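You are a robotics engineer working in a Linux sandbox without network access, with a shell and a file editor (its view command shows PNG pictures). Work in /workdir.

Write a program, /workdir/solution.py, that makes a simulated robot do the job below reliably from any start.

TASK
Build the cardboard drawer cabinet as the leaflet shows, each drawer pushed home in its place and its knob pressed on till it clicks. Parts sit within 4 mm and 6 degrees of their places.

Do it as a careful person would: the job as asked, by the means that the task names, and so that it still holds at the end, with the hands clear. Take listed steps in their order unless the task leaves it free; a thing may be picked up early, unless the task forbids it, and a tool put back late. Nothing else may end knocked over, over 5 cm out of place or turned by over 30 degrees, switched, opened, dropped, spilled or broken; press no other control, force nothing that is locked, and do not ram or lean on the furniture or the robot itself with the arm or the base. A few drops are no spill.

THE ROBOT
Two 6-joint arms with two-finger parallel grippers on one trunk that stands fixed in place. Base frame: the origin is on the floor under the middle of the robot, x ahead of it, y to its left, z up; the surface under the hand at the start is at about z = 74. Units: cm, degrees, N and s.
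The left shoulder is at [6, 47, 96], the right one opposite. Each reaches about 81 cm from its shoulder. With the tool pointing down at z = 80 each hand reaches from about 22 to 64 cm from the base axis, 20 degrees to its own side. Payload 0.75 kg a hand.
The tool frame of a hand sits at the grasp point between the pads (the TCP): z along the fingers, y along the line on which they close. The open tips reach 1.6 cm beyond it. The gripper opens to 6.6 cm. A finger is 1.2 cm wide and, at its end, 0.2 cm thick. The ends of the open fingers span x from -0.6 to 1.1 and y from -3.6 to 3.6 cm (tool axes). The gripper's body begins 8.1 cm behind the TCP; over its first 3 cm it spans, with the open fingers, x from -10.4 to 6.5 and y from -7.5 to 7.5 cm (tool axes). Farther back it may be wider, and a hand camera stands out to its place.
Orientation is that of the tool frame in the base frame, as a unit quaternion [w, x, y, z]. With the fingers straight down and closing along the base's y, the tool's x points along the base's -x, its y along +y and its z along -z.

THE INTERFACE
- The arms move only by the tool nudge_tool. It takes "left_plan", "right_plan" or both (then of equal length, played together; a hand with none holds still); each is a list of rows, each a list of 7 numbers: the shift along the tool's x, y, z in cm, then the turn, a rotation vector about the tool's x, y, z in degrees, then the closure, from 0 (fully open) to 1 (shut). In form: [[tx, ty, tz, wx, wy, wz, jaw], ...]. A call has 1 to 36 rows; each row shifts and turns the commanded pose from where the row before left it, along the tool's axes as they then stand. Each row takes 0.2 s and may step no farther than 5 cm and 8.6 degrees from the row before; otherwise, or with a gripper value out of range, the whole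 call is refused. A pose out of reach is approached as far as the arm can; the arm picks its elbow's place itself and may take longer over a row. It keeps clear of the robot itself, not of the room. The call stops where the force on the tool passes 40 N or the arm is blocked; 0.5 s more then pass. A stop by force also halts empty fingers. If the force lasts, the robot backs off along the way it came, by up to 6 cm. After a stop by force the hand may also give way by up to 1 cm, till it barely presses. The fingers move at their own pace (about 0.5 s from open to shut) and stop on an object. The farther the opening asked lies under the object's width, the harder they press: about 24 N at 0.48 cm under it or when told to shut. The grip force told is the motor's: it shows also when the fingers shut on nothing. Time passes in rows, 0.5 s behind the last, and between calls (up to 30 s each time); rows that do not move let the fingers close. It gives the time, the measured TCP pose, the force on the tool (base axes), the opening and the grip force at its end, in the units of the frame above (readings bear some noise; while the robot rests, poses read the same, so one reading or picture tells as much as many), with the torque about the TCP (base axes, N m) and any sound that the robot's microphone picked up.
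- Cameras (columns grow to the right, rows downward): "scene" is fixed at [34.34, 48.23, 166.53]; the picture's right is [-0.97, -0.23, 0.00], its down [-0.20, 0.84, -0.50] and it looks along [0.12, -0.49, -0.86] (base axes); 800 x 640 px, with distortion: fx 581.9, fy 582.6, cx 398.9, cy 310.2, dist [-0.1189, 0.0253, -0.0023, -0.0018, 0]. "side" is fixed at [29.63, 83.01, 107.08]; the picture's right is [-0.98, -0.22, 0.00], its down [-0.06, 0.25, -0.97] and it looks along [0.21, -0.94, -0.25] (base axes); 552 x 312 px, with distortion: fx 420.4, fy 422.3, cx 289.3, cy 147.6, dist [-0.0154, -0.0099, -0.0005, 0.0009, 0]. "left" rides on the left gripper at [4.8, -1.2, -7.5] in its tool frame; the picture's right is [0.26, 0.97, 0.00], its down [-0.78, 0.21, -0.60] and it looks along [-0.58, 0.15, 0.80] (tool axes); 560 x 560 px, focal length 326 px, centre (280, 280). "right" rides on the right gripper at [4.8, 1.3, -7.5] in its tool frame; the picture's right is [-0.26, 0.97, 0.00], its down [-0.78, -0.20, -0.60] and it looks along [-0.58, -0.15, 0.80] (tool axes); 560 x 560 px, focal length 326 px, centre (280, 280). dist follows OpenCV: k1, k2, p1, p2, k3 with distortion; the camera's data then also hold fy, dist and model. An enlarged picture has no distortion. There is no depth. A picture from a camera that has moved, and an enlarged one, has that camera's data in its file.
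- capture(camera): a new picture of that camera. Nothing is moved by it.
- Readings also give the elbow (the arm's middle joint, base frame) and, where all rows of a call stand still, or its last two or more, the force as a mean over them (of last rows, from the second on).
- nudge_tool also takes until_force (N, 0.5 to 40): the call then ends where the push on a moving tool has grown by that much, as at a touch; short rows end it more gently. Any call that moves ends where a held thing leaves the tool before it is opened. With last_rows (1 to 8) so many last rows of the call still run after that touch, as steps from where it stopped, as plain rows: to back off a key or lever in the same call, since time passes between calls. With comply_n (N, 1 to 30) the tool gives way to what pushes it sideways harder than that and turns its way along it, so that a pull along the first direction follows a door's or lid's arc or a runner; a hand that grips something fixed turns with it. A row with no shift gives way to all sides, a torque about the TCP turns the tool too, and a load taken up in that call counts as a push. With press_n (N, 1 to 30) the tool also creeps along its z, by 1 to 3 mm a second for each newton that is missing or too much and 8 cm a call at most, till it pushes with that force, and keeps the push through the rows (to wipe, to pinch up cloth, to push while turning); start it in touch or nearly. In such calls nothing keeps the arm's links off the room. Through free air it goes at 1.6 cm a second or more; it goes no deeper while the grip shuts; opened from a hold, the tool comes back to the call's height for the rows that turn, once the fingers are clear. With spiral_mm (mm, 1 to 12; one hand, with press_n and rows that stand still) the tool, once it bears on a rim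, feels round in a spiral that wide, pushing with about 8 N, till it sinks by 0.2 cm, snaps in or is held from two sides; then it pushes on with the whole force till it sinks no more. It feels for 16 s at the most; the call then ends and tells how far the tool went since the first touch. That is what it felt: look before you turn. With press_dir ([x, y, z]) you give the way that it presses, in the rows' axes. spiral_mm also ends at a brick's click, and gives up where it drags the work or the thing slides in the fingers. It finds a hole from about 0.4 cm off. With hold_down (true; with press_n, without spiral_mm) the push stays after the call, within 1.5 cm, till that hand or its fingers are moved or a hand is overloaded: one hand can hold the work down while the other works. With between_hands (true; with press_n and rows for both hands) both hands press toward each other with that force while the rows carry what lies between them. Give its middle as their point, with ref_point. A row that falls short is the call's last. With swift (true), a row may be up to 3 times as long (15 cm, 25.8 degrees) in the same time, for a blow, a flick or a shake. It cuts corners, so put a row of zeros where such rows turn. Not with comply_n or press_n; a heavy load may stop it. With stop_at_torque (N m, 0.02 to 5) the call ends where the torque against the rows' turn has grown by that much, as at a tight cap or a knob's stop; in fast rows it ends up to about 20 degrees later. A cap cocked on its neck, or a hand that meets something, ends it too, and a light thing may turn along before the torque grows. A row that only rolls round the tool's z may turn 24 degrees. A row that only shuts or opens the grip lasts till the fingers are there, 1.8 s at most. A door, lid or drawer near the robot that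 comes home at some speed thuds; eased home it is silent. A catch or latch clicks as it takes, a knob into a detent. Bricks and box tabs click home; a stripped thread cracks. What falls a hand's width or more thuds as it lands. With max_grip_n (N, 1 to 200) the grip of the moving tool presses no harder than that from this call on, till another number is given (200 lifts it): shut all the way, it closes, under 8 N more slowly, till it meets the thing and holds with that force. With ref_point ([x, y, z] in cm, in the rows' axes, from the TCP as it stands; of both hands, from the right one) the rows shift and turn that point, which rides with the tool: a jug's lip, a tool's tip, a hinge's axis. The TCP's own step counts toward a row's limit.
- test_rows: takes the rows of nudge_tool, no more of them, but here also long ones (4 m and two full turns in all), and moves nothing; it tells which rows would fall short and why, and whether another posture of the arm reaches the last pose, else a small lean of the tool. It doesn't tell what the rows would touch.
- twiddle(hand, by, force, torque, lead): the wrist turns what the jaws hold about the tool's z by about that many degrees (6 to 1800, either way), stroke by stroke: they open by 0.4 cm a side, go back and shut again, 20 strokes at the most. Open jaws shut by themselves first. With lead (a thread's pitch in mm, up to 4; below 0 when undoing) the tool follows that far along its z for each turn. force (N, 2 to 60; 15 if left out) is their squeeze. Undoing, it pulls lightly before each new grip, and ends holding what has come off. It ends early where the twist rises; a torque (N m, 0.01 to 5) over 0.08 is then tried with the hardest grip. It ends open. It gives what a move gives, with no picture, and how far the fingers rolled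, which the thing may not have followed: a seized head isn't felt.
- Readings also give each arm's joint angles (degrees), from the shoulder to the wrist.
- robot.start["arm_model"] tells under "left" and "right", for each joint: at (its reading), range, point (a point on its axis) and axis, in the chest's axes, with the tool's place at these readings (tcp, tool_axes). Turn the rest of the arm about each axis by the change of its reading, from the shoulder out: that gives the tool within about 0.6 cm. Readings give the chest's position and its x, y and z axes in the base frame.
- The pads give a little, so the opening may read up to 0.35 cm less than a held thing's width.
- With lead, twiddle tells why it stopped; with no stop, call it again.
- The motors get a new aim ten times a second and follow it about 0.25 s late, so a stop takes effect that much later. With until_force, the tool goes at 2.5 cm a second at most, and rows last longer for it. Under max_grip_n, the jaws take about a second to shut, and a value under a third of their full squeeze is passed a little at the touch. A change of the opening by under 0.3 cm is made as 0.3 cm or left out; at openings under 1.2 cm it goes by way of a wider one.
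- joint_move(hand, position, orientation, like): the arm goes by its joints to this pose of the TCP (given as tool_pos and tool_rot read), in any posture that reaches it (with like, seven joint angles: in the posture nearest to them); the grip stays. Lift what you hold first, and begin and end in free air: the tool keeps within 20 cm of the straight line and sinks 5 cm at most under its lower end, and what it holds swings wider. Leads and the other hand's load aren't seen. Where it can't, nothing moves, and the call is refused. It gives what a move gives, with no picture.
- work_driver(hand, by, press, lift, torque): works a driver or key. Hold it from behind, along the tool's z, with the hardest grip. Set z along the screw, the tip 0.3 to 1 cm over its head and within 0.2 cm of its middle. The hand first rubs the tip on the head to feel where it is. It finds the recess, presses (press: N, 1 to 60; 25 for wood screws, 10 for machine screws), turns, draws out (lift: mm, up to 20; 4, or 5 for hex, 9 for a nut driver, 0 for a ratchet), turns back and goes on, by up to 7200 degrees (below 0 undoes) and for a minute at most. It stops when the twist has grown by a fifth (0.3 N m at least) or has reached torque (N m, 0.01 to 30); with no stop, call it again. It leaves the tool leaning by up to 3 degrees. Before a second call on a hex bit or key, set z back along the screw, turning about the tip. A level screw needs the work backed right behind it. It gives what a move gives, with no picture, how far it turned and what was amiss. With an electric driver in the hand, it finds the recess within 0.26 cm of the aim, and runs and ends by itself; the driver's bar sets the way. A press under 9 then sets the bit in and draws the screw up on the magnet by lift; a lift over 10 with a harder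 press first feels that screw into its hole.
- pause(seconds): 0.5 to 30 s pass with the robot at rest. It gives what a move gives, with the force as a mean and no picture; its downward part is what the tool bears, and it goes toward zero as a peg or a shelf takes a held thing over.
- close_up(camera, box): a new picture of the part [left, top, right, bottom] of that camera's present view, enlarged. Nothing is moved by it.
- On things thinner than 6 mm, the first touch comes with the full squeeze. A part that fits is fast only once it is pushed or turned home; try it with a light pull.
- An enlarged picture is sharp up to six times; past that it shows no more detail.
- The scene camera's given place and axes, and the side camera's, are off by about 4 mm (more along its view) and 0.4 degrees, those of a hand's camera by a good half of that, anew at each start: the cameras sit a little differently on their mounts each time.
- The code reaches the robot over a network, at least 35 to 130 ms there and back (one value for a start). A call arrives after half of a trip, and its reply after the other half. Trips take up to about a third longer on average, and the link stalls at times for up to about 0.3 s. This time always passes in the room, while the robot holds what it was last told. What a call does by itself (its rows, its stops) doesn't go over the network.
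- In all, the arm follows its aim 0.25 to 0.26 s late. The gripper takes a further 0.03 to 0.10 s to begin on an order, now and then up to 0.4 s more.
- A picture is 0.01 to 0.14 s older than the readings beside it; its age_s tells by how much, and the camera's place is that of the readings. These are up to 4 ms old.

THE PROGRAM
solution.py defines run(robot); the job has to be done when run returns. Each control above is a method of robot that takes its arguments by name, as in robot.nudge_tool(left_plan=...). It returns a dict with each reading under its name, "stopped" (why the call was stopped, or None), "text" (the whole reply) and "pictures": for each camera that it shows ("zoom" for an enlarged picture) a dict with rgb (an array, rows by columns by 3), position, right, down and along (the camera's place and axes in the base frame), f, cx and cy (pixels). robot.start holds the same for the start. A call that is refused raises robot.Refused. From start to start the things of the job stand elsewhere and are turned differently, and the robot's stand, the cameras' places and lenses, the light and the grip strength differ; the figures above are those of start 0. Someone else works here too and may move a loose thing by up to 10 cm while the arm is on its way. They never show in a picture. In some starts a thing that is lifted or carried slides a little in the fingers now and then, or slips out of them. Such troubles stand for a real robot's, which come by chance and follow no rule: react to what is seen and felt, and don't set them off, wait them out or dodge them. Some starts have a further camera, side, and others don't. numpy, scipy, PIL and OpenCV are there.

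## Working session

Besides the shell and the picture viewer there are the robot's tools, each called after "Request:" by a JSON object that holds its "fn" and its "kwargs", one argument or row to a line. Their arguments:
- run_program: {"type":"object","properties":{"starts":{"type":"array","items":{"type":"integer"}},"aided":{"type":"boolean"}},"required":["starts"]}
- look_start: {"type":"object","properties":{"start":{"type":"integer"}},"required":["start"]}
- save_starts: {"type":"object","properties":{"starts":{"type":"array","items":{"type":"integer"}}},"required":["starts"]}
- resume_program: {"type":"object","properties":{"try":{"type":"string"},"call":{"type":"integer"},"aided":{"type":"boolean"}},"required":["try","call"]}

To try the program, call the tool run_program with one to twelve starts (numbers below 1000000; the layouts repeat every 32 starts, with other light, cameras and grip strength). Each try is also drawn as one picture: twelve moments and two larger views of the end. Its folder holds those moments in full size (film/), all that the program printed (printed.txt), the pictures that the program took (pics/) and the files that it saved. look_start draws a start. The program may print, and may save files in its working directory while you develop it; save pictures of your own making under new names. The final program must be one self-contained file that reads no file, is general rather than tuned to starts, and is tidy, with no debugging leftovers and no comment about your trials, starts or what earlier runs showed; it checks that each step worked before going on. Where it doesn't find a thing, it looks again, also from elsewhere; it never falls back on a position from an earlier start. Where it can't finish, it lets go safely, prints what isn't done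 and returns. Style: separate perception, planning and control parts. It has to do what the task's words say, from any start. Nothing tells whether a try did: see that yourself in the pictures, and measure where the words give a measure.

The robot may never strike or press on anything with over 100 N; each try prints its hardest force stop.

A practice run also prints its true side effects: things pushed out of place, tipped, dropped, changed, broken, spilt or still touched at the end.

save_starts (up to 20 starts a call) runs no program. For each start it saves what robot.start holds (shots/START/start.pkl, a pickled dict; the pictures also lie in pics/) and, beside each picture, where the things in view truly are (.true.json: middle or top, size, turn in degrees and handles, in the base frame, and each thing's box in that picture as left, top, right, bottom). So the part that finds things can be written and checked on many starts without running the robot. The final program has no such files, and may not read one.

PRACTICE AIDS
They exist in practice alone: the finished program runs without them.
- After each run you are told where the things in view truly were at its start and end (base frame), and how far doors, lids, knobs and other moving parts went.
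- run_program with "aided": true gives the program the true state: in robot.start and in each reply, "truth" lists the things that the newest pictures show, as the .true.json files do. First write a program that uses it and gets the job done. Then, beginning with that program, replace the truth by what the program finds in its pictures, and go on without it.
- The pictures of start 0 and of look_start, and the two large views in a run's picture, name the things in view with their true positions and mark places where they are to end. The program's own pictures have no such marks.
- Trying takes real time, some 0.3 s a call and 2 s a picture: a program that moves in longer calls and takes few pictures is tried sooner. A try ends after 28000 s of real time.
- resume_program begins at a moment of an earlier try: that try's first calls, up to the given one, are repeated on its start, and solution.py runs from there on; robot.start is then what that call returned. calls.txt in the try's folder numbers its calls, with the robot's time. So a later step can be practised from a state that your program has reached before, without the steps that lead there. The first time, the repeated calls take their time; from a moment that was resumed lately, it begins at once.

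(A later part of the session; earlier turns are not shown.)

View /workdir/v/m0.png

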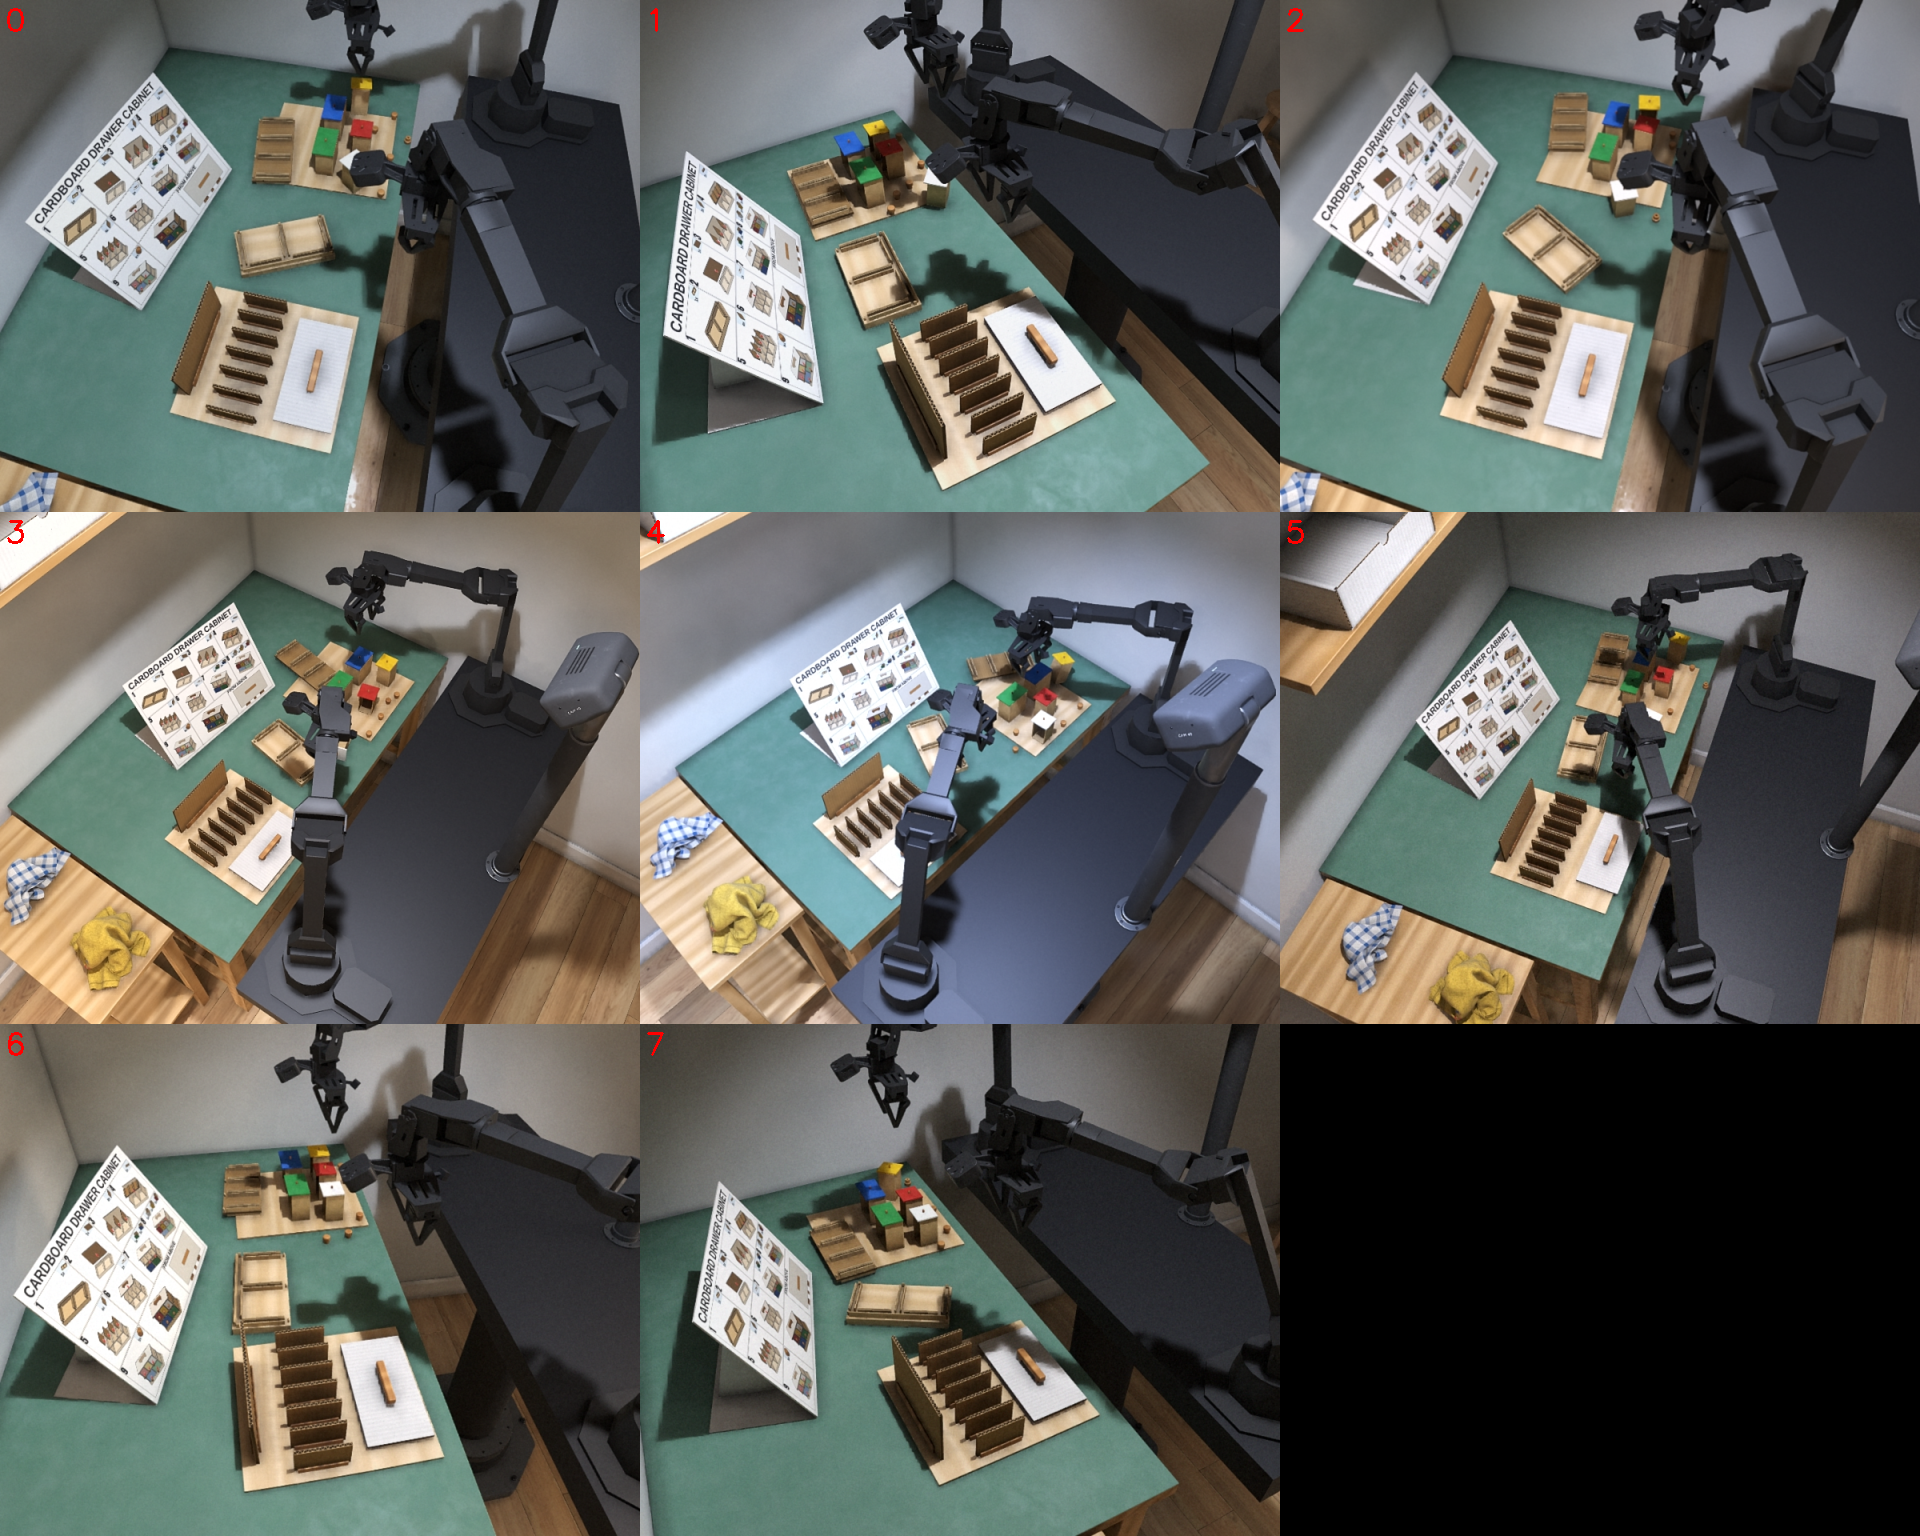

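```bash
cd /workdir; python3 -c "
import json,glob
from collections import defaultdict
D=defaultdict(dict)
for i in range(32):
    for f in sorted(glob.glob(f'shots/{i}/pics/*.true.json')):
        for t in json.load(open(f))['things']:
            n=t['name']
            if n=='cabinet wall':
                D[n].setdefault(i,set()).add((tuple(t['centre']),t['yaw']))
            else:
                D[n].setdefault(i,set()).add((tuple(t['centre']),t['yaw'],t['tilt']))
for n in D:
    print(n)
    if n=='cabinet wall':
        for i in D[n]:
            L=sorted(D[n][i],key=lambda a:a[0][1]); print('  ',i,len(L),L[0],L[-1])
    else:
        print('  ','; '.join(f'{i}:'+' '.join('%.1f,%.1f,%.1f y%d t%d'%(*c,y,t) for c,y,t in D[n][i]) for i in D[n]))
"
```

```text
cabinet plinth
   0:54.2,-1.8,75.7 y26 t0; 1:55.0,-10.6,75.7 y85 t0; 2:56.4,-2.8,75.7 y150 t0; 3:47.0,-4.0,75.7 y168 t0; 4:52.6,-8.1,75.7 y156 t0; 5:52.5,-10.8,75.7 y99 t0; 6:59.8,-3.3,75.7 y-93 t0; 7:50.3,-9.9,75.7 y-29 t0; 8:53.3,-3.1,75.7 y39 t0; 9:52.3,-3.7,75.7 y119 t0; 10:53.7,-11.2,75.7 y-64 t0; 11:53.4,-10.9,75.7 y-138 t0; 12:51.9,-4.7,75.7 y-139 t0; 13:54.1,-2.7,75.7 y-111 t0; 14:50.6,-3.4,75.7 y-69 t0; 15:55.2,-2.0,75.7 y95 t0; 16:51.9,-4.4,75.7 y161 t0; 17:51.8,-7.9,75.7 y115 t0; 18:52.7,-4.2,75.7 y-152 t0; 19:51.9,-13.7,75.7 y-147 t0; 20:51.8,-7.0,75.7 y-73 t0; 21:54.0,-9.4,75.7 y45 t0; 22:54.1,-4.1,75.7 y-176 t0; 23:48.6,-6.0,75.7 y168 t0; 24:48.5,-5.8,75.7 y-95 t0; 25:53.4,-11.0,75.7 y-141 t0; 26:53.6,-12.4,75.7 y1 t0; 27:55.2,-6.1,75.7 y16 t0; 28:50.4,-9.2,75.7 y129 t0; 29:54.3,-9.9,75.7 y150 t0; 30:51.4,-4.9,75.7 y-42 t0; 31:54.0,-2.2,75.7 y-115 t0
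cabinet wall
   0 7 ((53.8, 13.5, 77.4), -90.0) ((53.8, 36.9, 77.4), -90.0)
   1 7 ((49.0, 7.4, 77.4), -93.0) ((50.3, 30.8, 77.4), -93.0)
   2 7 ((53.7, 12.8, 77.4), -89.0) ((53.3, 36.2, 77.4), -89.0)
   3 7 ((46.1, 12.8, 77.4), -92.0) ((47.1, 36.2, 77.4), -92.0)
   4 7 ((46.2, 8.2, 77.4), -91.0) ((46.6, 31.6, 77.4), -91.0)
   5 7 ((48.8, 8.5, 77.4), -90.0) ((48.8, 31.9, 77.4), -90.0)
   6 7 ((53.7, 12.4, 77.4), -89.0) ((53.2, 35.8, 77.4), -89.0)
   7 7 ((48.7, 7.1, 77.4), -89.0) ((48.3, 30.5, 77.4), -89.0)
   8 7 ((53.9, 12.6, 77.4), -89.0) ((53.7, 36.0, 77.4), -89.0)
   9 7 ((54.8, 13.9, 77.4), -88.0) ((54.1, 37.3, 77.4), -88.0)
   10 7 ((49.8, 8.5, 77.4), -88.0) ((49.0, 31.9, 77.4), -88.0)
   11 7 ((48.8, 8.5, 77.4), -90.0) ((48.8, 31.9, 77.4), -90.0)
   12 7 ((53.0, 12.5, 77.4), -87.0) ((51.8, 35.8, 77.4), -87.0)
   13 7 ((48.8, 13.5, 77.4), -90.0) ((48.8, 36.9, 77.4), -90.0)
   14 7 ((49.4, 13.5, 77.4), -87.0) ((48.3, 36.9, 77.4), -87.0)
   15 7 ((50.1, 14.1, 77.4), -88.0) ((49.0, 37.5, 77.4), -88.0)
   16 7 ((48.8, 13.5, 77.4), -90.0) ((48.8, 36.9, 77.4), -90.0)
   17 7 ((48.8, 8.5, 77.4), -90.0) ((48.8, 31.9, 77.4), -90.0)
   18 7 ((53.8, 13.5, 77.4), -90.0) ((53.8, 36.9, 77.4), -90.0)
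   19 7 ((46.1, 7.8, 77.4), -92.0) ((47.1, 31.1, 77.4), -92.0)
   20 7 ((46.3, 14.0, 77.4), -99.0) ((49.8, 37.2, 77.4), -99.0)
   21 7 ((48.7, 8.9, 77.4), -90.0) ((48.7, 32.3, 77.4), -90.0)
   22 7 ((49.6, 7.2, 77.4), -88.0) ((48.6, 30.6, 77.4), -88.0)
   23 7 ((47.5, 13.4, 77.4), -91.0) ((48.0, 36.7, 77.4), -91.0)
   24 7 ((44.6, 12.6, 77.4), -88.0) ((43.7, 36.0, 77.4), -88.0)
   25 7 ((48.7, 8.2, 77.4), -93.0) ((49.8, 31.5, 77.4), -93.0)
   26 7 ((48.9, 8.7, 77.4), -92.0) ((49.8, 32.0, 77.4), -92.0)
   27 7 ((53.8, 13.2, 77.4), -89.0) ((53.5, 36.6, 77.4), -89.0)
   28 7 ((48.8, 8.5, 77.4), -90.0) ((48.8, 31.9, 77.4), -90.0)
   29 7 ((50.1, 7.7, 77.4), -83.0) ((47.4, 30.9, 77.4), -83.0)
   30 7 ((53.5, 12.5, 77.4), -90.0) ((53.3, 35.9, 77.4), -90.0)
   31 7 ((48.8, 13.5, 77.4), -90.0) ((48.8, 36.9, 77.4), -90.0)
cabinet back
   0:63.8,25.2,80.5 y-90 t0; 1:59.6,18.5,80.5 y-93 t0; 2:63.5,24.7,80.5 y-89 t0; 3:56.6,24.0,80.5 y-92 t0; 4:56.4,19.7,80.5 y-91 t0; 5:58.8,20.2,80.5 y-90 t0; 6:63.4,24.3,80.5 y-89 t0; 7:58.5,19.0,80.5 y-89 t0; 8:63.8,24.4,80.5 y-89 t0; 9:64.4,25.9,80.5 y-88 t0; 10:59.4,20.6,80.5 y-88 t0; 11:58.8,20.2,80.5 y-90 t0; 12:62.4,24.7,80.5 y-87 t0; 13:58.8,25.2,80.5 y-90 t0; 14:58.8,25.7,80.5 y-87 t0; 15:59.5,26.3,80.5 y-88 t0; 16:58.8,25.2,80.5 y-90 t0; 17:58.8,20.2,80.5 y-90 t0; 18:63.8,25.2,80.5 y-90 t0; 19:56.6,19.0,80.5 y-92 t0; 20:57.9,24.1,80.5 y-99 t0; 21:58.7,20.6,80.5 y-90 t0; 22:59.1,19.3,80.5 y-88 t0; 23:57.7,24.8,80.5 y-91 t0; 24:54.1,24.7,80.5 y-88 t0; 25:59.2,19.4,80.5 y-93 t0; 26:59.4,19.9,80.5 y-92 t0; 27:63.7,25.0,80.5 y-89 t0; 28:58.8,20.2,80.5 y-90 t0; 29:58.7,20.4,80.5 y-83 t0; 30:63.4,24.3,80.5 y-90 t0; 31:58.8,25.2,80.5 y-90 t0
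cabinet deck
   0:64.1,-28.7,75.8 y102 t0; 1:56.1,-41.4,75.8 y-93 t0; 2:64.3,-42.5,75.8 y103 t0; 3:61.2,-34.6,75.8 y167 t0; 4:60.9,-46.5,75.8 y-122 t0; 5:57.8,-46.6,75.8 y98 t0; 6:61.8,-41.3,75.8 y87 t0; 7:55.8,-33.7,75.8 y92 t0; 8:61.0,-34.7,75.8 y-87 t0; 9:65.9,-40.3,75.8 y-115 t0; 10:57.4,-41.4,75.8 y-92 t0; 11:57.9,-49.5,75.8 y-103 t0; 12:65.5,-42.2,75.8 y-78 t0; 13:60.6,-30.9,75.8 y-87 t0; 14:60.7,-35.8,75.8 y175 t3; 15:62.1,-38.0,75.5 y179 t2; 16:56.0,-30.1,75.8 y83 t0; 17:58.4,-44.5,75.8 y104 t0; 18:64.6,-35.3,75.8 y77 t0; 19:59.6,-45.2,75.8 y-63 t0; 20:60.7,-38.2,75.8 y-39 t3; 21:60.9,-45.6,75.8 y-95 t0; 22:55.9,-48.6,75.8 y87 t0; 23:57.1,-30.0,75.8 y-70 t0; 24:51.2,-40.6,75.8 y-80 t0; 25:59.6,-47.2,75.8 y104 t0; 26:59.2,-49.2,75.8 y117 t0; 27:60.8,-34.1,75.8 y-86 t0; 28:58.3,-35.8,75.8 y109 t0; 29:56.0,-32.8,75.8 y-89 t0; 30:65.6,-33.1,75.8 y2 t0; 31:55.9,-34.8,75.8 y-90 t0
cabinet roof
   0:40.7,25.2,76.3 y-90 t0; 1:36.5,19.8,76.3 y-93 t0; 2:40.3,24.3,76.3 y-89 t0; 3:33.5,25.0,76.3 y-92 t0; 4:33.3,20.1,76.3 y-91 t0; 5:33.7,18.0,76.3 y90 t0; 6:40.3,23.9,76.3 y-89 t0; 7:35.3,18.6,76.3 y-89 t0; 8:40.1,31.1,76.3 y-98 t0; 9:41.3,25.2,76.3 y-88 t0; 10:36.2,19.8,76.3 y-88 t0; 11:35.6,18.8,76.3 y-89 t0; 12:39.3,23.5,76.3 y-87 t0; 13:35.7,25.2,76.3 y-90 t0; 14:36.6,26.6,76.3 y92 t0; 15:36.8,27.9,76.3 y-90 t0; 16:35.7,25.2,76.3 y-90 t0; 17:35.7,20.2,76.3 y-90 t0; 18:40.7,25.2,76.3 y-90 t0; 19:33.4,18.6,76.3 y-89 t0; 20:35.3,34.5,76.3 y-91 t0; 21:35.6,20.7,76.3 y-90 t0; 22:35.9,18.3,76.3 y-88 t0; 23:34.6,25.3,76.3 y-91 t0; 24:31.0,23.7,76.3 y-88 t0; 25:37.3,24.9,76.3 y87 t0; 26:36.2,20.9,76.3 y-92 t0; 27:40.5,24.7,76.3 y-89 t0; 28:35.7,20.2,76.3 y-90 t0; 29:35.7,17.8,76.3 y-83 t0; 30:40.2,24.1,76.3 y-90 t0; 31:35.7,25.2,76.3 y-90 t0
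wide blue drawer
   0:50.9,-39.8,79.1 y-88 t0; 1:45.7,-46.9,79.1 y-93 t0; 2:50.9,-41.0,79.1 y-91 t0; 3:45.8,-40.8,79.1 y-90 t0; 4:45.8,-45.8,79.1 y-90 t0; 5:45.8,-45.8,79.1 y-90 t0; 6:48.9,-42.5,79.1 y-89 t0; 7:44.1,-45.0,79.1 y-91 t0; 8:51.1,-41.2,79.1 y-87 t0; 9:50.8,-40.8,79.1 y-90 t0; 10:43.8,-46.6,79.1 y-93 t0; 11:45.9,-47.0,79.1 y-93 t0; 12:50.8,-40.8,79.1 y-90 t0; 13:46.6,-41.5,79.1 y-87 t0; 14:44.5,-42.0,79.1 y-97 t0; 15:45.8,-40.8,79.1 y-90 t0; 16:45.8,-40.8,79.1 y-90 t0; 17:45.8,-45.8,79.1 y-90 t0; 18:50.8,-40.8,79.1 y-90 t0; 19:46.3,-47.1,79.1 y-90 t0; 20:44.8,-41.2,79.1 y-91 t0; 21:45.5,-46.0,79.1 y74 t0; 22:45.8,-45.8,79.1 y-90 t0; 23:44.7,-41.2,79.1 y-91 t0; 24:40.8,-40.8,79.1 y-90 t0; 25:45.8,-45.8,79.1 y-90 t0; 26:46.2,-47.6,79.1 y-86 t0; 27:51.1,-40.7,79.1 y-86 t0; 28:45.8,-45.8,79.1 y-90 t0; 29:42.0,-49.5,79.1 y-173 t0; 30:50.8,-40.8,79.1 y-90 t0; 31:43.6,-41.8,79.1 y-2 t0
wide green drawer
   0:50.4,-27.8,79.1 y-88 t0; 1:46.4,-34.9,79.1 y-93 t0; 2:51.0,-29.0,79.1 y-91 t0; 3:45.8,-28.8,79.1 y-90 t0; 4:45.8,-33.8,79.1 y-90 t0; 5:45.8,-33.8,79.1 y-90 t0; 6:48.6,-30.5,79.1 y-89 t0; 7:44.2,-33.0,79.1 y-91 t0; 8:50.6,-29.2,79.1 y-87 t0; 9:50.8,-28.8,79.1 y-90 t0; 10:44.5,-34.7,79.1 y-93 t0; 11:46.6,-35.0,79.1 y-93 t0; 12:50.8,-28.8,79.1 y-90 t0; 13:45.6,-28.6,79.1 y97 t0; 14:46.0,-30.1,79.1 y-97 t0; 15:45.8,-28.8,79.1 y-90 t0; 16:45.8,-28.8,79.1 y-90 t0; 17:45.8,-33.8,79.1 y-90 t0; 18:50.8,-28.8,79.1 y-90 t0; 19:46.4,-35.1,79.1 y-90 t0; 20:45.1,-29.2,79.1 y-91 t0; 21:45.4,-34.9,79.1 y-88 t0; 22:45.8,-33.8,79.1 y-90 t0; 23:44.9,-29.2,79.1 y-91 t0; 24:40.8,-28.8,79.1 y-90 t0; 25:45.8,-33.8,79.1 y-90 t0; 26:45.5,-35.6,79.1 y-86 t0; 27:50.3,-28.7,79.1 y-86 t0; 28:45.8,-33.8,79.1 y-90 t0; 29:45.1,-33.8,79.1 y-91 t0; 30:50.8,-28.8,79.1 y-90 t0; 31:45.8,-28.8,79.1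 y-90 t0
narrow red drawer
   0:42.6,-34.1,79.1 y-88 t0; 1:38.1,-40.5,79.1 y-93 t0; 2:42.6,-39.3,79.1 y175 t0; 3:36.6,-30.6,79.1 y12 t0; 4:37.8,-39.8,79.1 y-90 t0; 5:37.8,-39.8,79.1 y-90 t0; 6:40.8,-36.6,79.1 y-89 t0; 7:36.1,-38.9,79.1 y-91 t0; 8:42.9,-35.5,79.1 y-87 t0; 9:41.8,-40.8,79.1 y-61 t0; 10:36.1,-40.2,79.1 y-93 t0; 11:37.2,-41.9,79.1 y178 t0; 12:42.8,-34.8,79.1 y-90 t0; 13:38.2,-36.0,79.1 y-87 t0; 14:36.2,-17.5,78.5 y-28 t0; 15:37.8,-34.8,79.1 y-90 t0; 16:36.4,-33.4,79.1 y-104 t0; 17:37.8,-39.8,79.1 y-90 t0; 18:42.8,-34.8,79.1 y-90 t0; 19:38.3,-41.1,79.1 y-90 t0; 20:36.9,-35.0,79.1 y-91 t0; 21:37.6,-41.1,79.1 y-88 t0; 22:37.8,-39.8,79.1 y-90 t0; 23:36.8,-35.1,79.1 y-91 t0; 24:25.9,-32.5,79.1 y103 t0; 25:37.4,-42.4,79.1 y28 t0; 26:37.9,-42.1,79.1 y-86 t0; 27:42.7,-35.2,79.1 y-86 t0; 28:37.8,-39.8,79.1 y-90 t0; 29:36.9,-39.6,79.1 y-91 t0; 30:42.8,-34.8,79.1 y-90 t0; 31:37.8,-34.8,79.1 y-90 t0
narrow yellow drawer
   0:45.7,-50.2,78.8 y-170 t10; 1:37.6,-49.7,79.1 y-93 t0; 2:43.6,-47.5,79.1 y11 t0; 3:37.8,-44.0,79.1 y-90 t0; 4:44.3,-55.9,78.9 y-107 t15; 5:37.7,-56.0,78.8 y170 t9; 6:40.9,-45.8,79.1 y-89 t0; 7:35.9,-52.9,79.1 y137 t0; 8:43.3,-44.7,79.1 y-87 t0; 9:45.5,-50.7,78.9 y-169 t11; 10:36.6,-52.2,79.1 y-94 t0; 11:36.7,-50.8,79.1 y147 t0; 12:44.0,-55.9,76.5 y-89 t87; 13:38.8,-45.2,79.1 y-87 t0; 14:35.7,-46.8,79.1 y-161 t0; 15:37.8,-44.0,79.1 y-90 t0; 16:37.8,-44.0,79.1 y-90 t0; 17:38.0,-53.7,79.1 y-113 t0; 18:49.0,-50.9,78.9 y-148 t8; 19:38.3,-54.8,79.1 y-160 t0; 20:36.4,-49.0,79.1 y-165 t0; 21:37.9,-50.3,79.1 y-88 t0; 22:35.4,-52.1,79.1 y68 t0; 23:36.6,-44.3,79.1 y-91 t0; 24:32.8,-44.0,79.1 y-90 t0; 25:36.4,-52.1,79.1 y-129 t0; 26:38.4,-51.3,79.1 y-86 t0; 27:43.3,-44.4,79.1 y-86 t0; 28:37.8,-49.0,79.1 y-90 t0; 29:52.6,-49.4,79.1 y-159 t0; 30:42.7,-45.9,79.1 y-120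 t0; 31:43.5,-56.4,76.5 y-105 t87
narrow white drawer
   0:42.3,-23.3,79.1 y-127 t0; 1:33.2,-25.6,79.1 y-131 t11; 2:43.5,-18.1,78.9 y-153 t9; 3:35.5,-14.0,76.5 y104 t87; 4:32.6,-32.4,79.1 y4 t0; 5:36.5,-23.1,78.9 y169 t8; 6:40.6,-27.4,79.1 y-89 t0; 7:36.3,-29.7,79.1 y-91 t0; 8:36.5,-27.5,79.1 y35 t0; 9:42.8,-25.6,79.1 y-90 t0; 10:36.1,-23.7,78.9 y-155 t10; 11:38.3,-27.6,79.1 y39 t0; 12:42.8,-25.6,79.1 y-90 t0; 13:36.4,-23.5,79.1 y51 t0; 14:37.2,-36.3,79.1 y-61 t0; 15:32.9,-12.9,76.5 y93 t87; 16:39.8,-12.8,76.5 y-90 t87; 17:37.8,-30.6,79.1 y-90 t0; 18:42.8,-25.6,79.1 y-90 t0; 19:38.4,-31.9,79.1 y-90 t0; 20:38.5,-22.5,79.1 y2 t0; 21:31.0,-24.4,78.5 y-90 t0; 22:42.0,-24.1,78.9 y-5 t13; 23:37.0,-25.9,79.1 y-91 t0; 24:26.7,-18.6,78.9 y-111 t8; 25:37.8,-30.6,79.1 y-90 t0; 26:36.9,-29.8,79.1 y-63 t0; 27:42.6,-27.2,79.1 y135 t0; 28:37.8,-30.6,79.1 y-90 t0; 29:36.3,-23.0,79.0 y-55 t17; 30:42.8,-25.6,79.1 y-90 t0; 31:36.4,-18.9,78.9 y-47 t9
```

```bash
cd /workdir; cat > solution.py <<'EOF'
import numpy as np, cv2, pickle
def run(robot):
    s = robot.start
    print([k for k in s], dir(robot))
    print(s.get('truth'))
    def cu(cam, box, name):
        r = robot.close_up(camera=cam, box=box)
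        p = r['pictures']['zoom']
        print(name, r['text'], {k:(v if k!='rgb' else v.shape) for k,v in p.items()}, list(r))
        cv2.imwrite(name+'.png', p['rgb'][:,:,::-1])
    cu('scene',[20,80,300,390],'leaf')
    cu('scene',[30,200,170,340],'leaf1')
    cu('scene',[100,100,240,240],'leaf2')
    cu('scene',[160,150,300,290],'leaf3')
    cu('scene',[100,250,240,390],'leaf4')
    cu('scene',[285,240,425,380],'plinth')
    cu('left',[0,340,280,560],'leafL')
    cu('side',[10,50,220,230],'leafS')
    r=robot.capture(camera='left'); print(r['text'], list(r))
    r=robot.nudge_tool(left_plan=[[0,0,0,0,0,0,0]]); print(r['text'], list(r), list(r['pictures']))
EOF
```

```text
(no output)
```

Request:
{"fn": "run_program", "kwargs": {
  "starts": [0],
  "aided": true
}}

```text
start 0: the program ran to its end; ended at 2 s after 10 calls; force stops 0; side effects: none; picture: runs/003_start0/film.png
truly, at the start (base frame, cm): cabinet plinth middle [54.2, -1.8, 75.7], turned 26.0 degrees; cabinet wall middle [53.8, 36.9, 77.4], turned -90.0 degrees; cabinet wall middle [53.8, 33.0, 77.4], turned -90.0 degrees; cabinet wall middle [53.8, 29.1, 77.4], turned -90.0 degrees; cabinet wall middle [53.8, 25.2, 77.4], turned -90.0 degrees; cabinet wall middle [53.8, 21.3, 77.4], turned -90.0 degrees; cabinet wall middle [53.8, 17.4, 77.4], turned -90.0 degrees; cabinet wall middle [53.8, 13.5, 77.4], turned -90.0 degrees; cabinet back middle [63.8, 25.2, 80.5], turned -90.0 degrees; cabinet deck middle [64.1, -28.7, 75.8], turned 102.0 degrees; cabinet roof middle [40.7, 25.2, 76.3], turned -90.0 degrees; wide blue drawer middle [50.9, -39.8, 79.1], turned -88.0 degrees; wide green drawer middle [50.4, -27.8, 79.1], turned -88.0 degrees; narrow red drawer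 middle [42.6, -34.1, 79.1], turned -88.0 degrees; narrow yellow drawer middle [45.7, -50.2, 78.8], turned -170.0 degrees; narrow white drawer middle [42.3, -23.3, 79.1], turned -127.0 degrees
truly, at the end (base frame, cm): cabinet plinth middle [54.2, -1.8, 75.7], turned 26.0 degrees; cabinet wall middle [53.8, 36.9, 77.4], turned -90.0 degrees; cabinet wall middle [53.8, 33.0, 77.4], turned -90.0 degrees; cabinet wall middle [53.8, 29.1, 77.4], turned -90.0 degrees; cabinet wall middle [53.8, 25.2, 77.4], turned -90.0 degrees; cabinet wall middle [53.8, 21.3, 77.4], turned -90.0 degrees; cabinet wall middle [53.8, 17.4, 77.4], turned -90.0 degrees; cabinet wall middle [53.8, 13.5, 77.4], turned -90.0 degrees; cabinet back middle [63.8, 25.2, 80.5], turned -90.0 degrees; cabinet deck middle [64.1, -28.7, 75.8], turned 102.0 degrees; cabinet roof middle [40.7, 25.2, 76.3], turned -90.0 degrees; wide blue drawer middle [50.9, -39.8, 79.1], turned -88.0 degrees; wide green drawer middle [50.4, -27.8, 79.1], turned -88.0 degrees; narrow red drawer middle [42.6, -34.1, 79.1], turned -88.0 degrees; narrow yellow drawer middle [45.7, -50.2, 78.8], turned -170.0 degrees; narrow white drawer middle [42.3, -23.3, 79.1], turned -127.0 degrees
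nd cy of its own {'position': array([ 34.34,  48.23, 166.53]), 'right': array([-0.9735, -0.2288,  0.    ]), 'down': array([-0.1976,  0.8405, -0.5044]), 'along': array([ 0.1154, -0.491 , -0.8635]), 'f': 2649.7, 'cx': 601.2, 'cy': 320.3, 'age_s': 0.049, 'rgb': (640, 800, 3)} ['stopped', 'text', '4.55 times; it has an f, cx and cy of its own', 'truth', 'pictures']
leafL 2.00 times; it has an f, cx and cy of its own {'position': array([ 23.5 ,   5.05, 111.82]), 'right': array([-0.2523,  0.9675,  0.0171]), 'down': array([0.7813, 0.1932, 0.5935]), 'along': array([ 0.5709,  0.1631, -0.8047]), 'f': 652.6, 'cx': 560.0, 'cy': 0.0, 'age_s': 0.039, 'rgb': (560, 560, 3)} ['stopped', 'text', '2.00 times; it has an f, cx and cy of its own', 'truth', 'pictures']
leafS 1.74 times; it has an f, cx and cy of its own {'position': array([ 29.63,  83.01, 107.08]), 'right': array([-0.9757, -0.2189,  0.    ]), 'down': array([-0.0556,  0.2477, -0.9672]), 'along': array([ 0.2117, -0.9438, -0.2539]), 'f': 729.5, 'cx': 514.1, 'cy': 170.3, 'age_s': 0.04, 'rgb': (315, 552, 3)} ['stopped', 'text', '1.74 times; it has an f, cx and cy of its own', 'truth', 'pictures']
taken ['stopped', 'text', 'taken', 'truth', 'pictures']
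time_s: 1.6
left_tool_pos: [28.17, 6.31, 104.23]
left_tool_rot: [-0.005, 0.002, 1.0, 0.008]
left_ft_force: [-0.6, 3.0, -0.7]
left_mean force: [-0.86, 1.71, -0.94]
left_ft_torque: [-0.17, -0.02, -0.05]
left_opening: 6.6
left_grip_force: 0.0
left_joint angles: [61.4, 22.0, 0.0, 62.9, 0.0, 96.0, 61.2]
left_elbow: [13.98, 32.29, 121.6]
right_tool_pos: [44.33, -35.1, 102.26]
right_tool_rot: [-0.007, -0.001, 1.0, -0.003]
right_ft_force: [0.0, 0.1, 0.3]
right_mean force: [-0.51, -0.01, -0.73]
right_ft_torque: [0.05, -0.08, 0.01]
right_opening: 6.6
right_grip_force: 0.0
right_joint angles: [17.3, 9.0, 0.0, 85.7, -0.1, 86.3, 17.1]
right_elbow: [16.11, -43.9, 124.71]
left joints allow a turn about the tool's z of: [230.0, -110.0]
chest position: [-0.0, 0.0, 95.99]
chest axes: [[1.0, 0.0, 0.0], [0.0, 1.0, 0.0], [0.0, 0.0, 1.0]] ['stopped', 'text', 'time_s', 'left_tool_pos', 'left_tool_rot', 'left_ft_force', 'left_mean force', 'left_ft_torque', 'left_opening', 'left_grip_force', 'left_joint angles', 'left_elbow', 'right_tool_pos', 'right_tool_rot', 'right_ft_force', 'right_mean force', 'right_ft_torque', 'right_opening', 'right_grip_force', 'right_joint angles', 'right_elbow', "left joints allow a turn about the tool's z of", 'chest position', 'chest axes', 'truth', 'pictures'] []
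```

```bash
cd /workdir; ls -R runs/003_start0 | head -70; cat runs/003_start0/calls.txt; head -c 1500 runs/003_start0/printed.txt
```

```text
runs/003_start0:
calls.txt
film
film.png
leaf.png
leaf1.png
leaf2.png
leaf3.png
leaf4.png
leafL.png
leafS.png
pics
plinth.png
printed.txt
solution.py

runs/003_start0/film:
00_0s.png
01_0s.png
02_0s.png
03_0s.png
04_0s.png
05_0s.png
06_2s.png
07_2s.png
08_2s.png
09_2s.png
10_2s.png
11_2s.png

runs/003_start0/pics:
000_left.json
000_left.png
000_right.json
000_right.png
000_scene.json
000_scene.png
000_side.json
000_side.png
001_zoom.json
001_zoom.png
002_zoom.json
002_zoom.png
003_zoom.json
003_zoom.png
004_zoom.json
004_zoom.png
005_zoom.json
005_zoom.png
006_zoom.json
006_zoom.png
007_zoom.json
007_zoom.png
008_zoom.json
008_zoom.png
009_left.json
009_left.png
1 0.1 s close_up
2 0.2 s close_up
3 0.3 s close_up
4 0.4 s close_up
5 0.5 s close_up
6 0.6 s close_up
7 0.7 s close_up
8 0.8 s close_up
9 0.8 s capture
10 1.6 s nudge_tool
['stopped', 'text', 'time_s', 'left_tool_pos', 'left_tool_rot', 'left_ft_force', 'left_ft_torque', 'left_opening', 'left_grip_force', 'left_joint angles', 'left_elbow', 'right_tool_pos', 'right_tool_rot', 'right_ft_force', 'right_ft_torque', 'right_opening', 'right_grip_force', 'right_joint angles', 'right_elbow', 'chest position', 'chest axes', 'truth', 'pictures', 'arm_model'] ['Refused', '__class__', '__delattr__', '__dict__', '__dir__', '__doc__', '__eq__', '__firstlineno__', '__format__', '__ge__', '__getattr__', '__getattribute__', '__getstate__', '__gt__', '__hash__', '__init__', '__init_subclass__', '__le__', '__lt__', '__module__', '__ne__', '__new__', '__reduce__', '__reduce_ex__', '__repr__', '__setattr__', '__sizeof__', '__static_attributes__', '__str__', '__subclasshook__', '__weakref__',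 '_answer', '_n', 'start']
[{'name': 'cabinet plinth', 'centre': [54.2, -1.8, 75.7], 'size': [21.2, 11.3, 3.4], 'yaw': 26.0, 'tilt': 0, 'foot_top_z': [74.0, 77.4]}, {'name': 'cabinet wall', 'centre': [53.8, 36.9, 77.4], 'size': [0.6, 9.0, 5.6], 'yaw': -90.0, 'tilt': 0, 'foot_top_z': [74.6, 80.2]}, {'name': 'cabinet wall', 'centre': [53.8, 33.0, 77.4], 'size': [0.6, 9.0, 5.6], 'yaw': -90.0, 'tilt': 0, 'foot_top_z': [74.6, 80.2]}, {'name': 'cabinet wall', 'centre': [53.8, 29.1, 77.4], 'size': [0.6, 9.0, 5.6], 'yaw': -90.0, 'tilt': 0, 'foot_top_z': [74.6, 80.2]}, {'name': 'cabinet wall', 'centre': [53.8, 25.2, 77.4], 'size': [0.6, 9.0, 5.6], 'yaw': -90.0, 'tilt': 0, 'foot_top_z': [7
```

View /workdir/runs/003_start0/leaf.png

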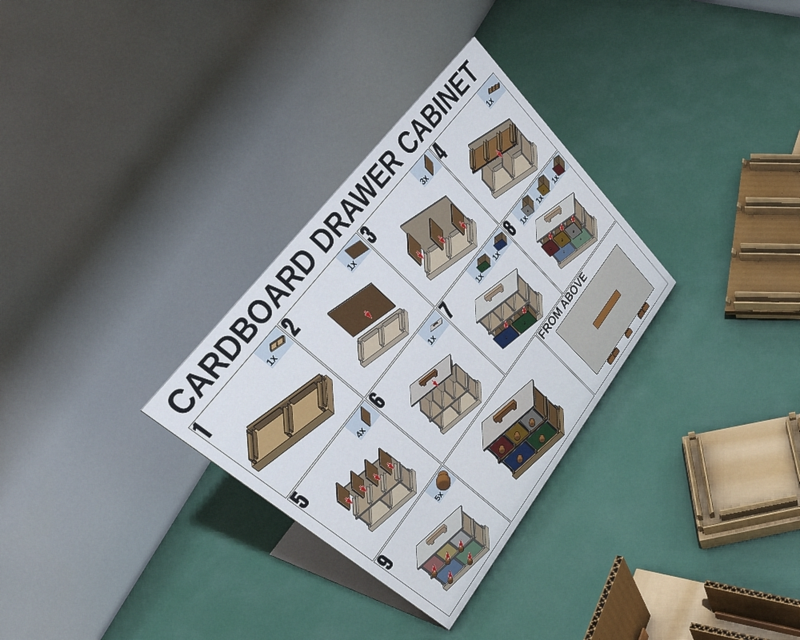

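View /workdir/runs/003_start0/plinth.png

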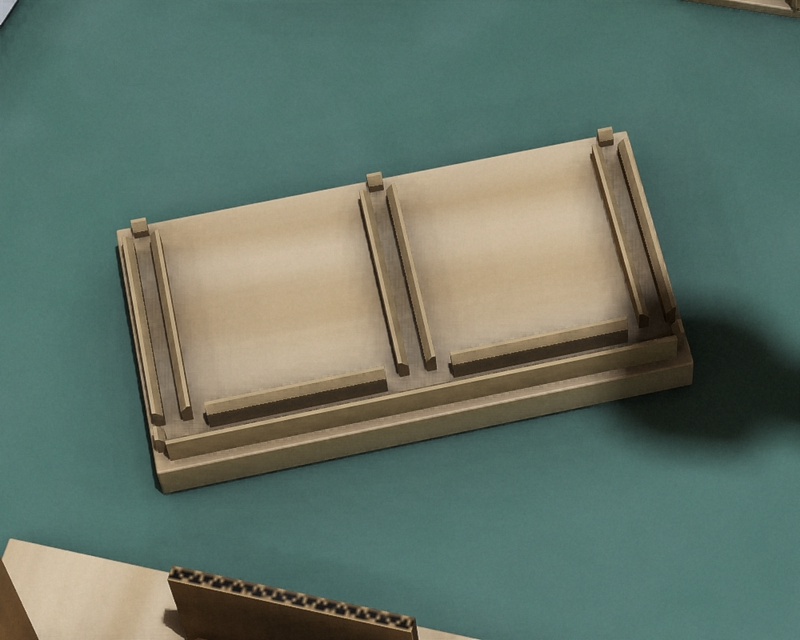

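View /workdir/runs/003_start0/film.png

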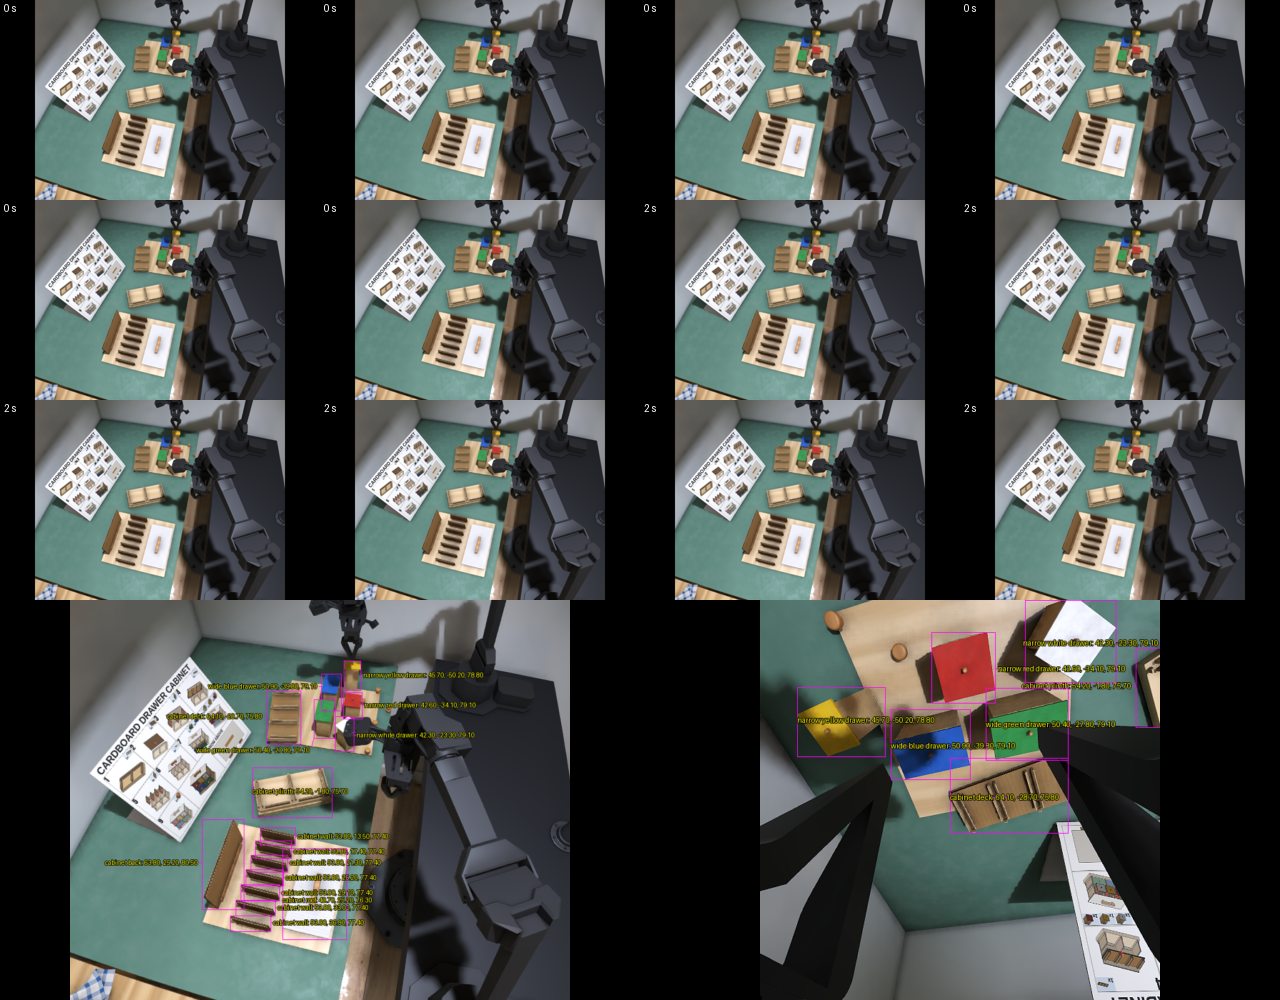

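```bash
cd /workdir; cat > rect_leaf.py <<'EOF'
import numpy as np, cv2, json
R='runs/003_start0/pics/'
def cam(n):
    j=json.load(open(R+n+'.json')); return np.array([[j['f'],0,j['cx']],[0,j['f'],j['cy']],[0,0,1]]), cv2.imread(R+n+'.png')
K0,im0=cam('001_zoom')
src=np.float32([[142,410],[475,37],[676,285],[447,630]])
W,H=2000,1400
H0=cv2.getPerspectiveTransform(src,np.float32([[0,0],[W,0],[W,H],[0,H]]))
out=cv2.warpPerspective(im0,H0,(W,H),flags=cv2.INTER_CUBIC)
for n in ['002_zoom','003_zoom','004_zoom','005_zoom']:
    K,im=cam(n)
    Hn=H0@K0@np.linalg.inv(K)
    w=cv2.warpPerspective(im,Hn,(W,H),flags=cv2.INTER_CUBIC)
    m=cv2.warpPerspective(np.ones(im.shape[:2],np.uint8),Hn,(W,H),flags=cv2.INTER_NEAREST)
    m=cv2.erode(m,np.ones((7,7)))
    out[m>0]=w[m>0]
cv2.imwrite('v/leaf.png',out)
EOF
python3 rect_leaf.py
```

```text
(no output)
```

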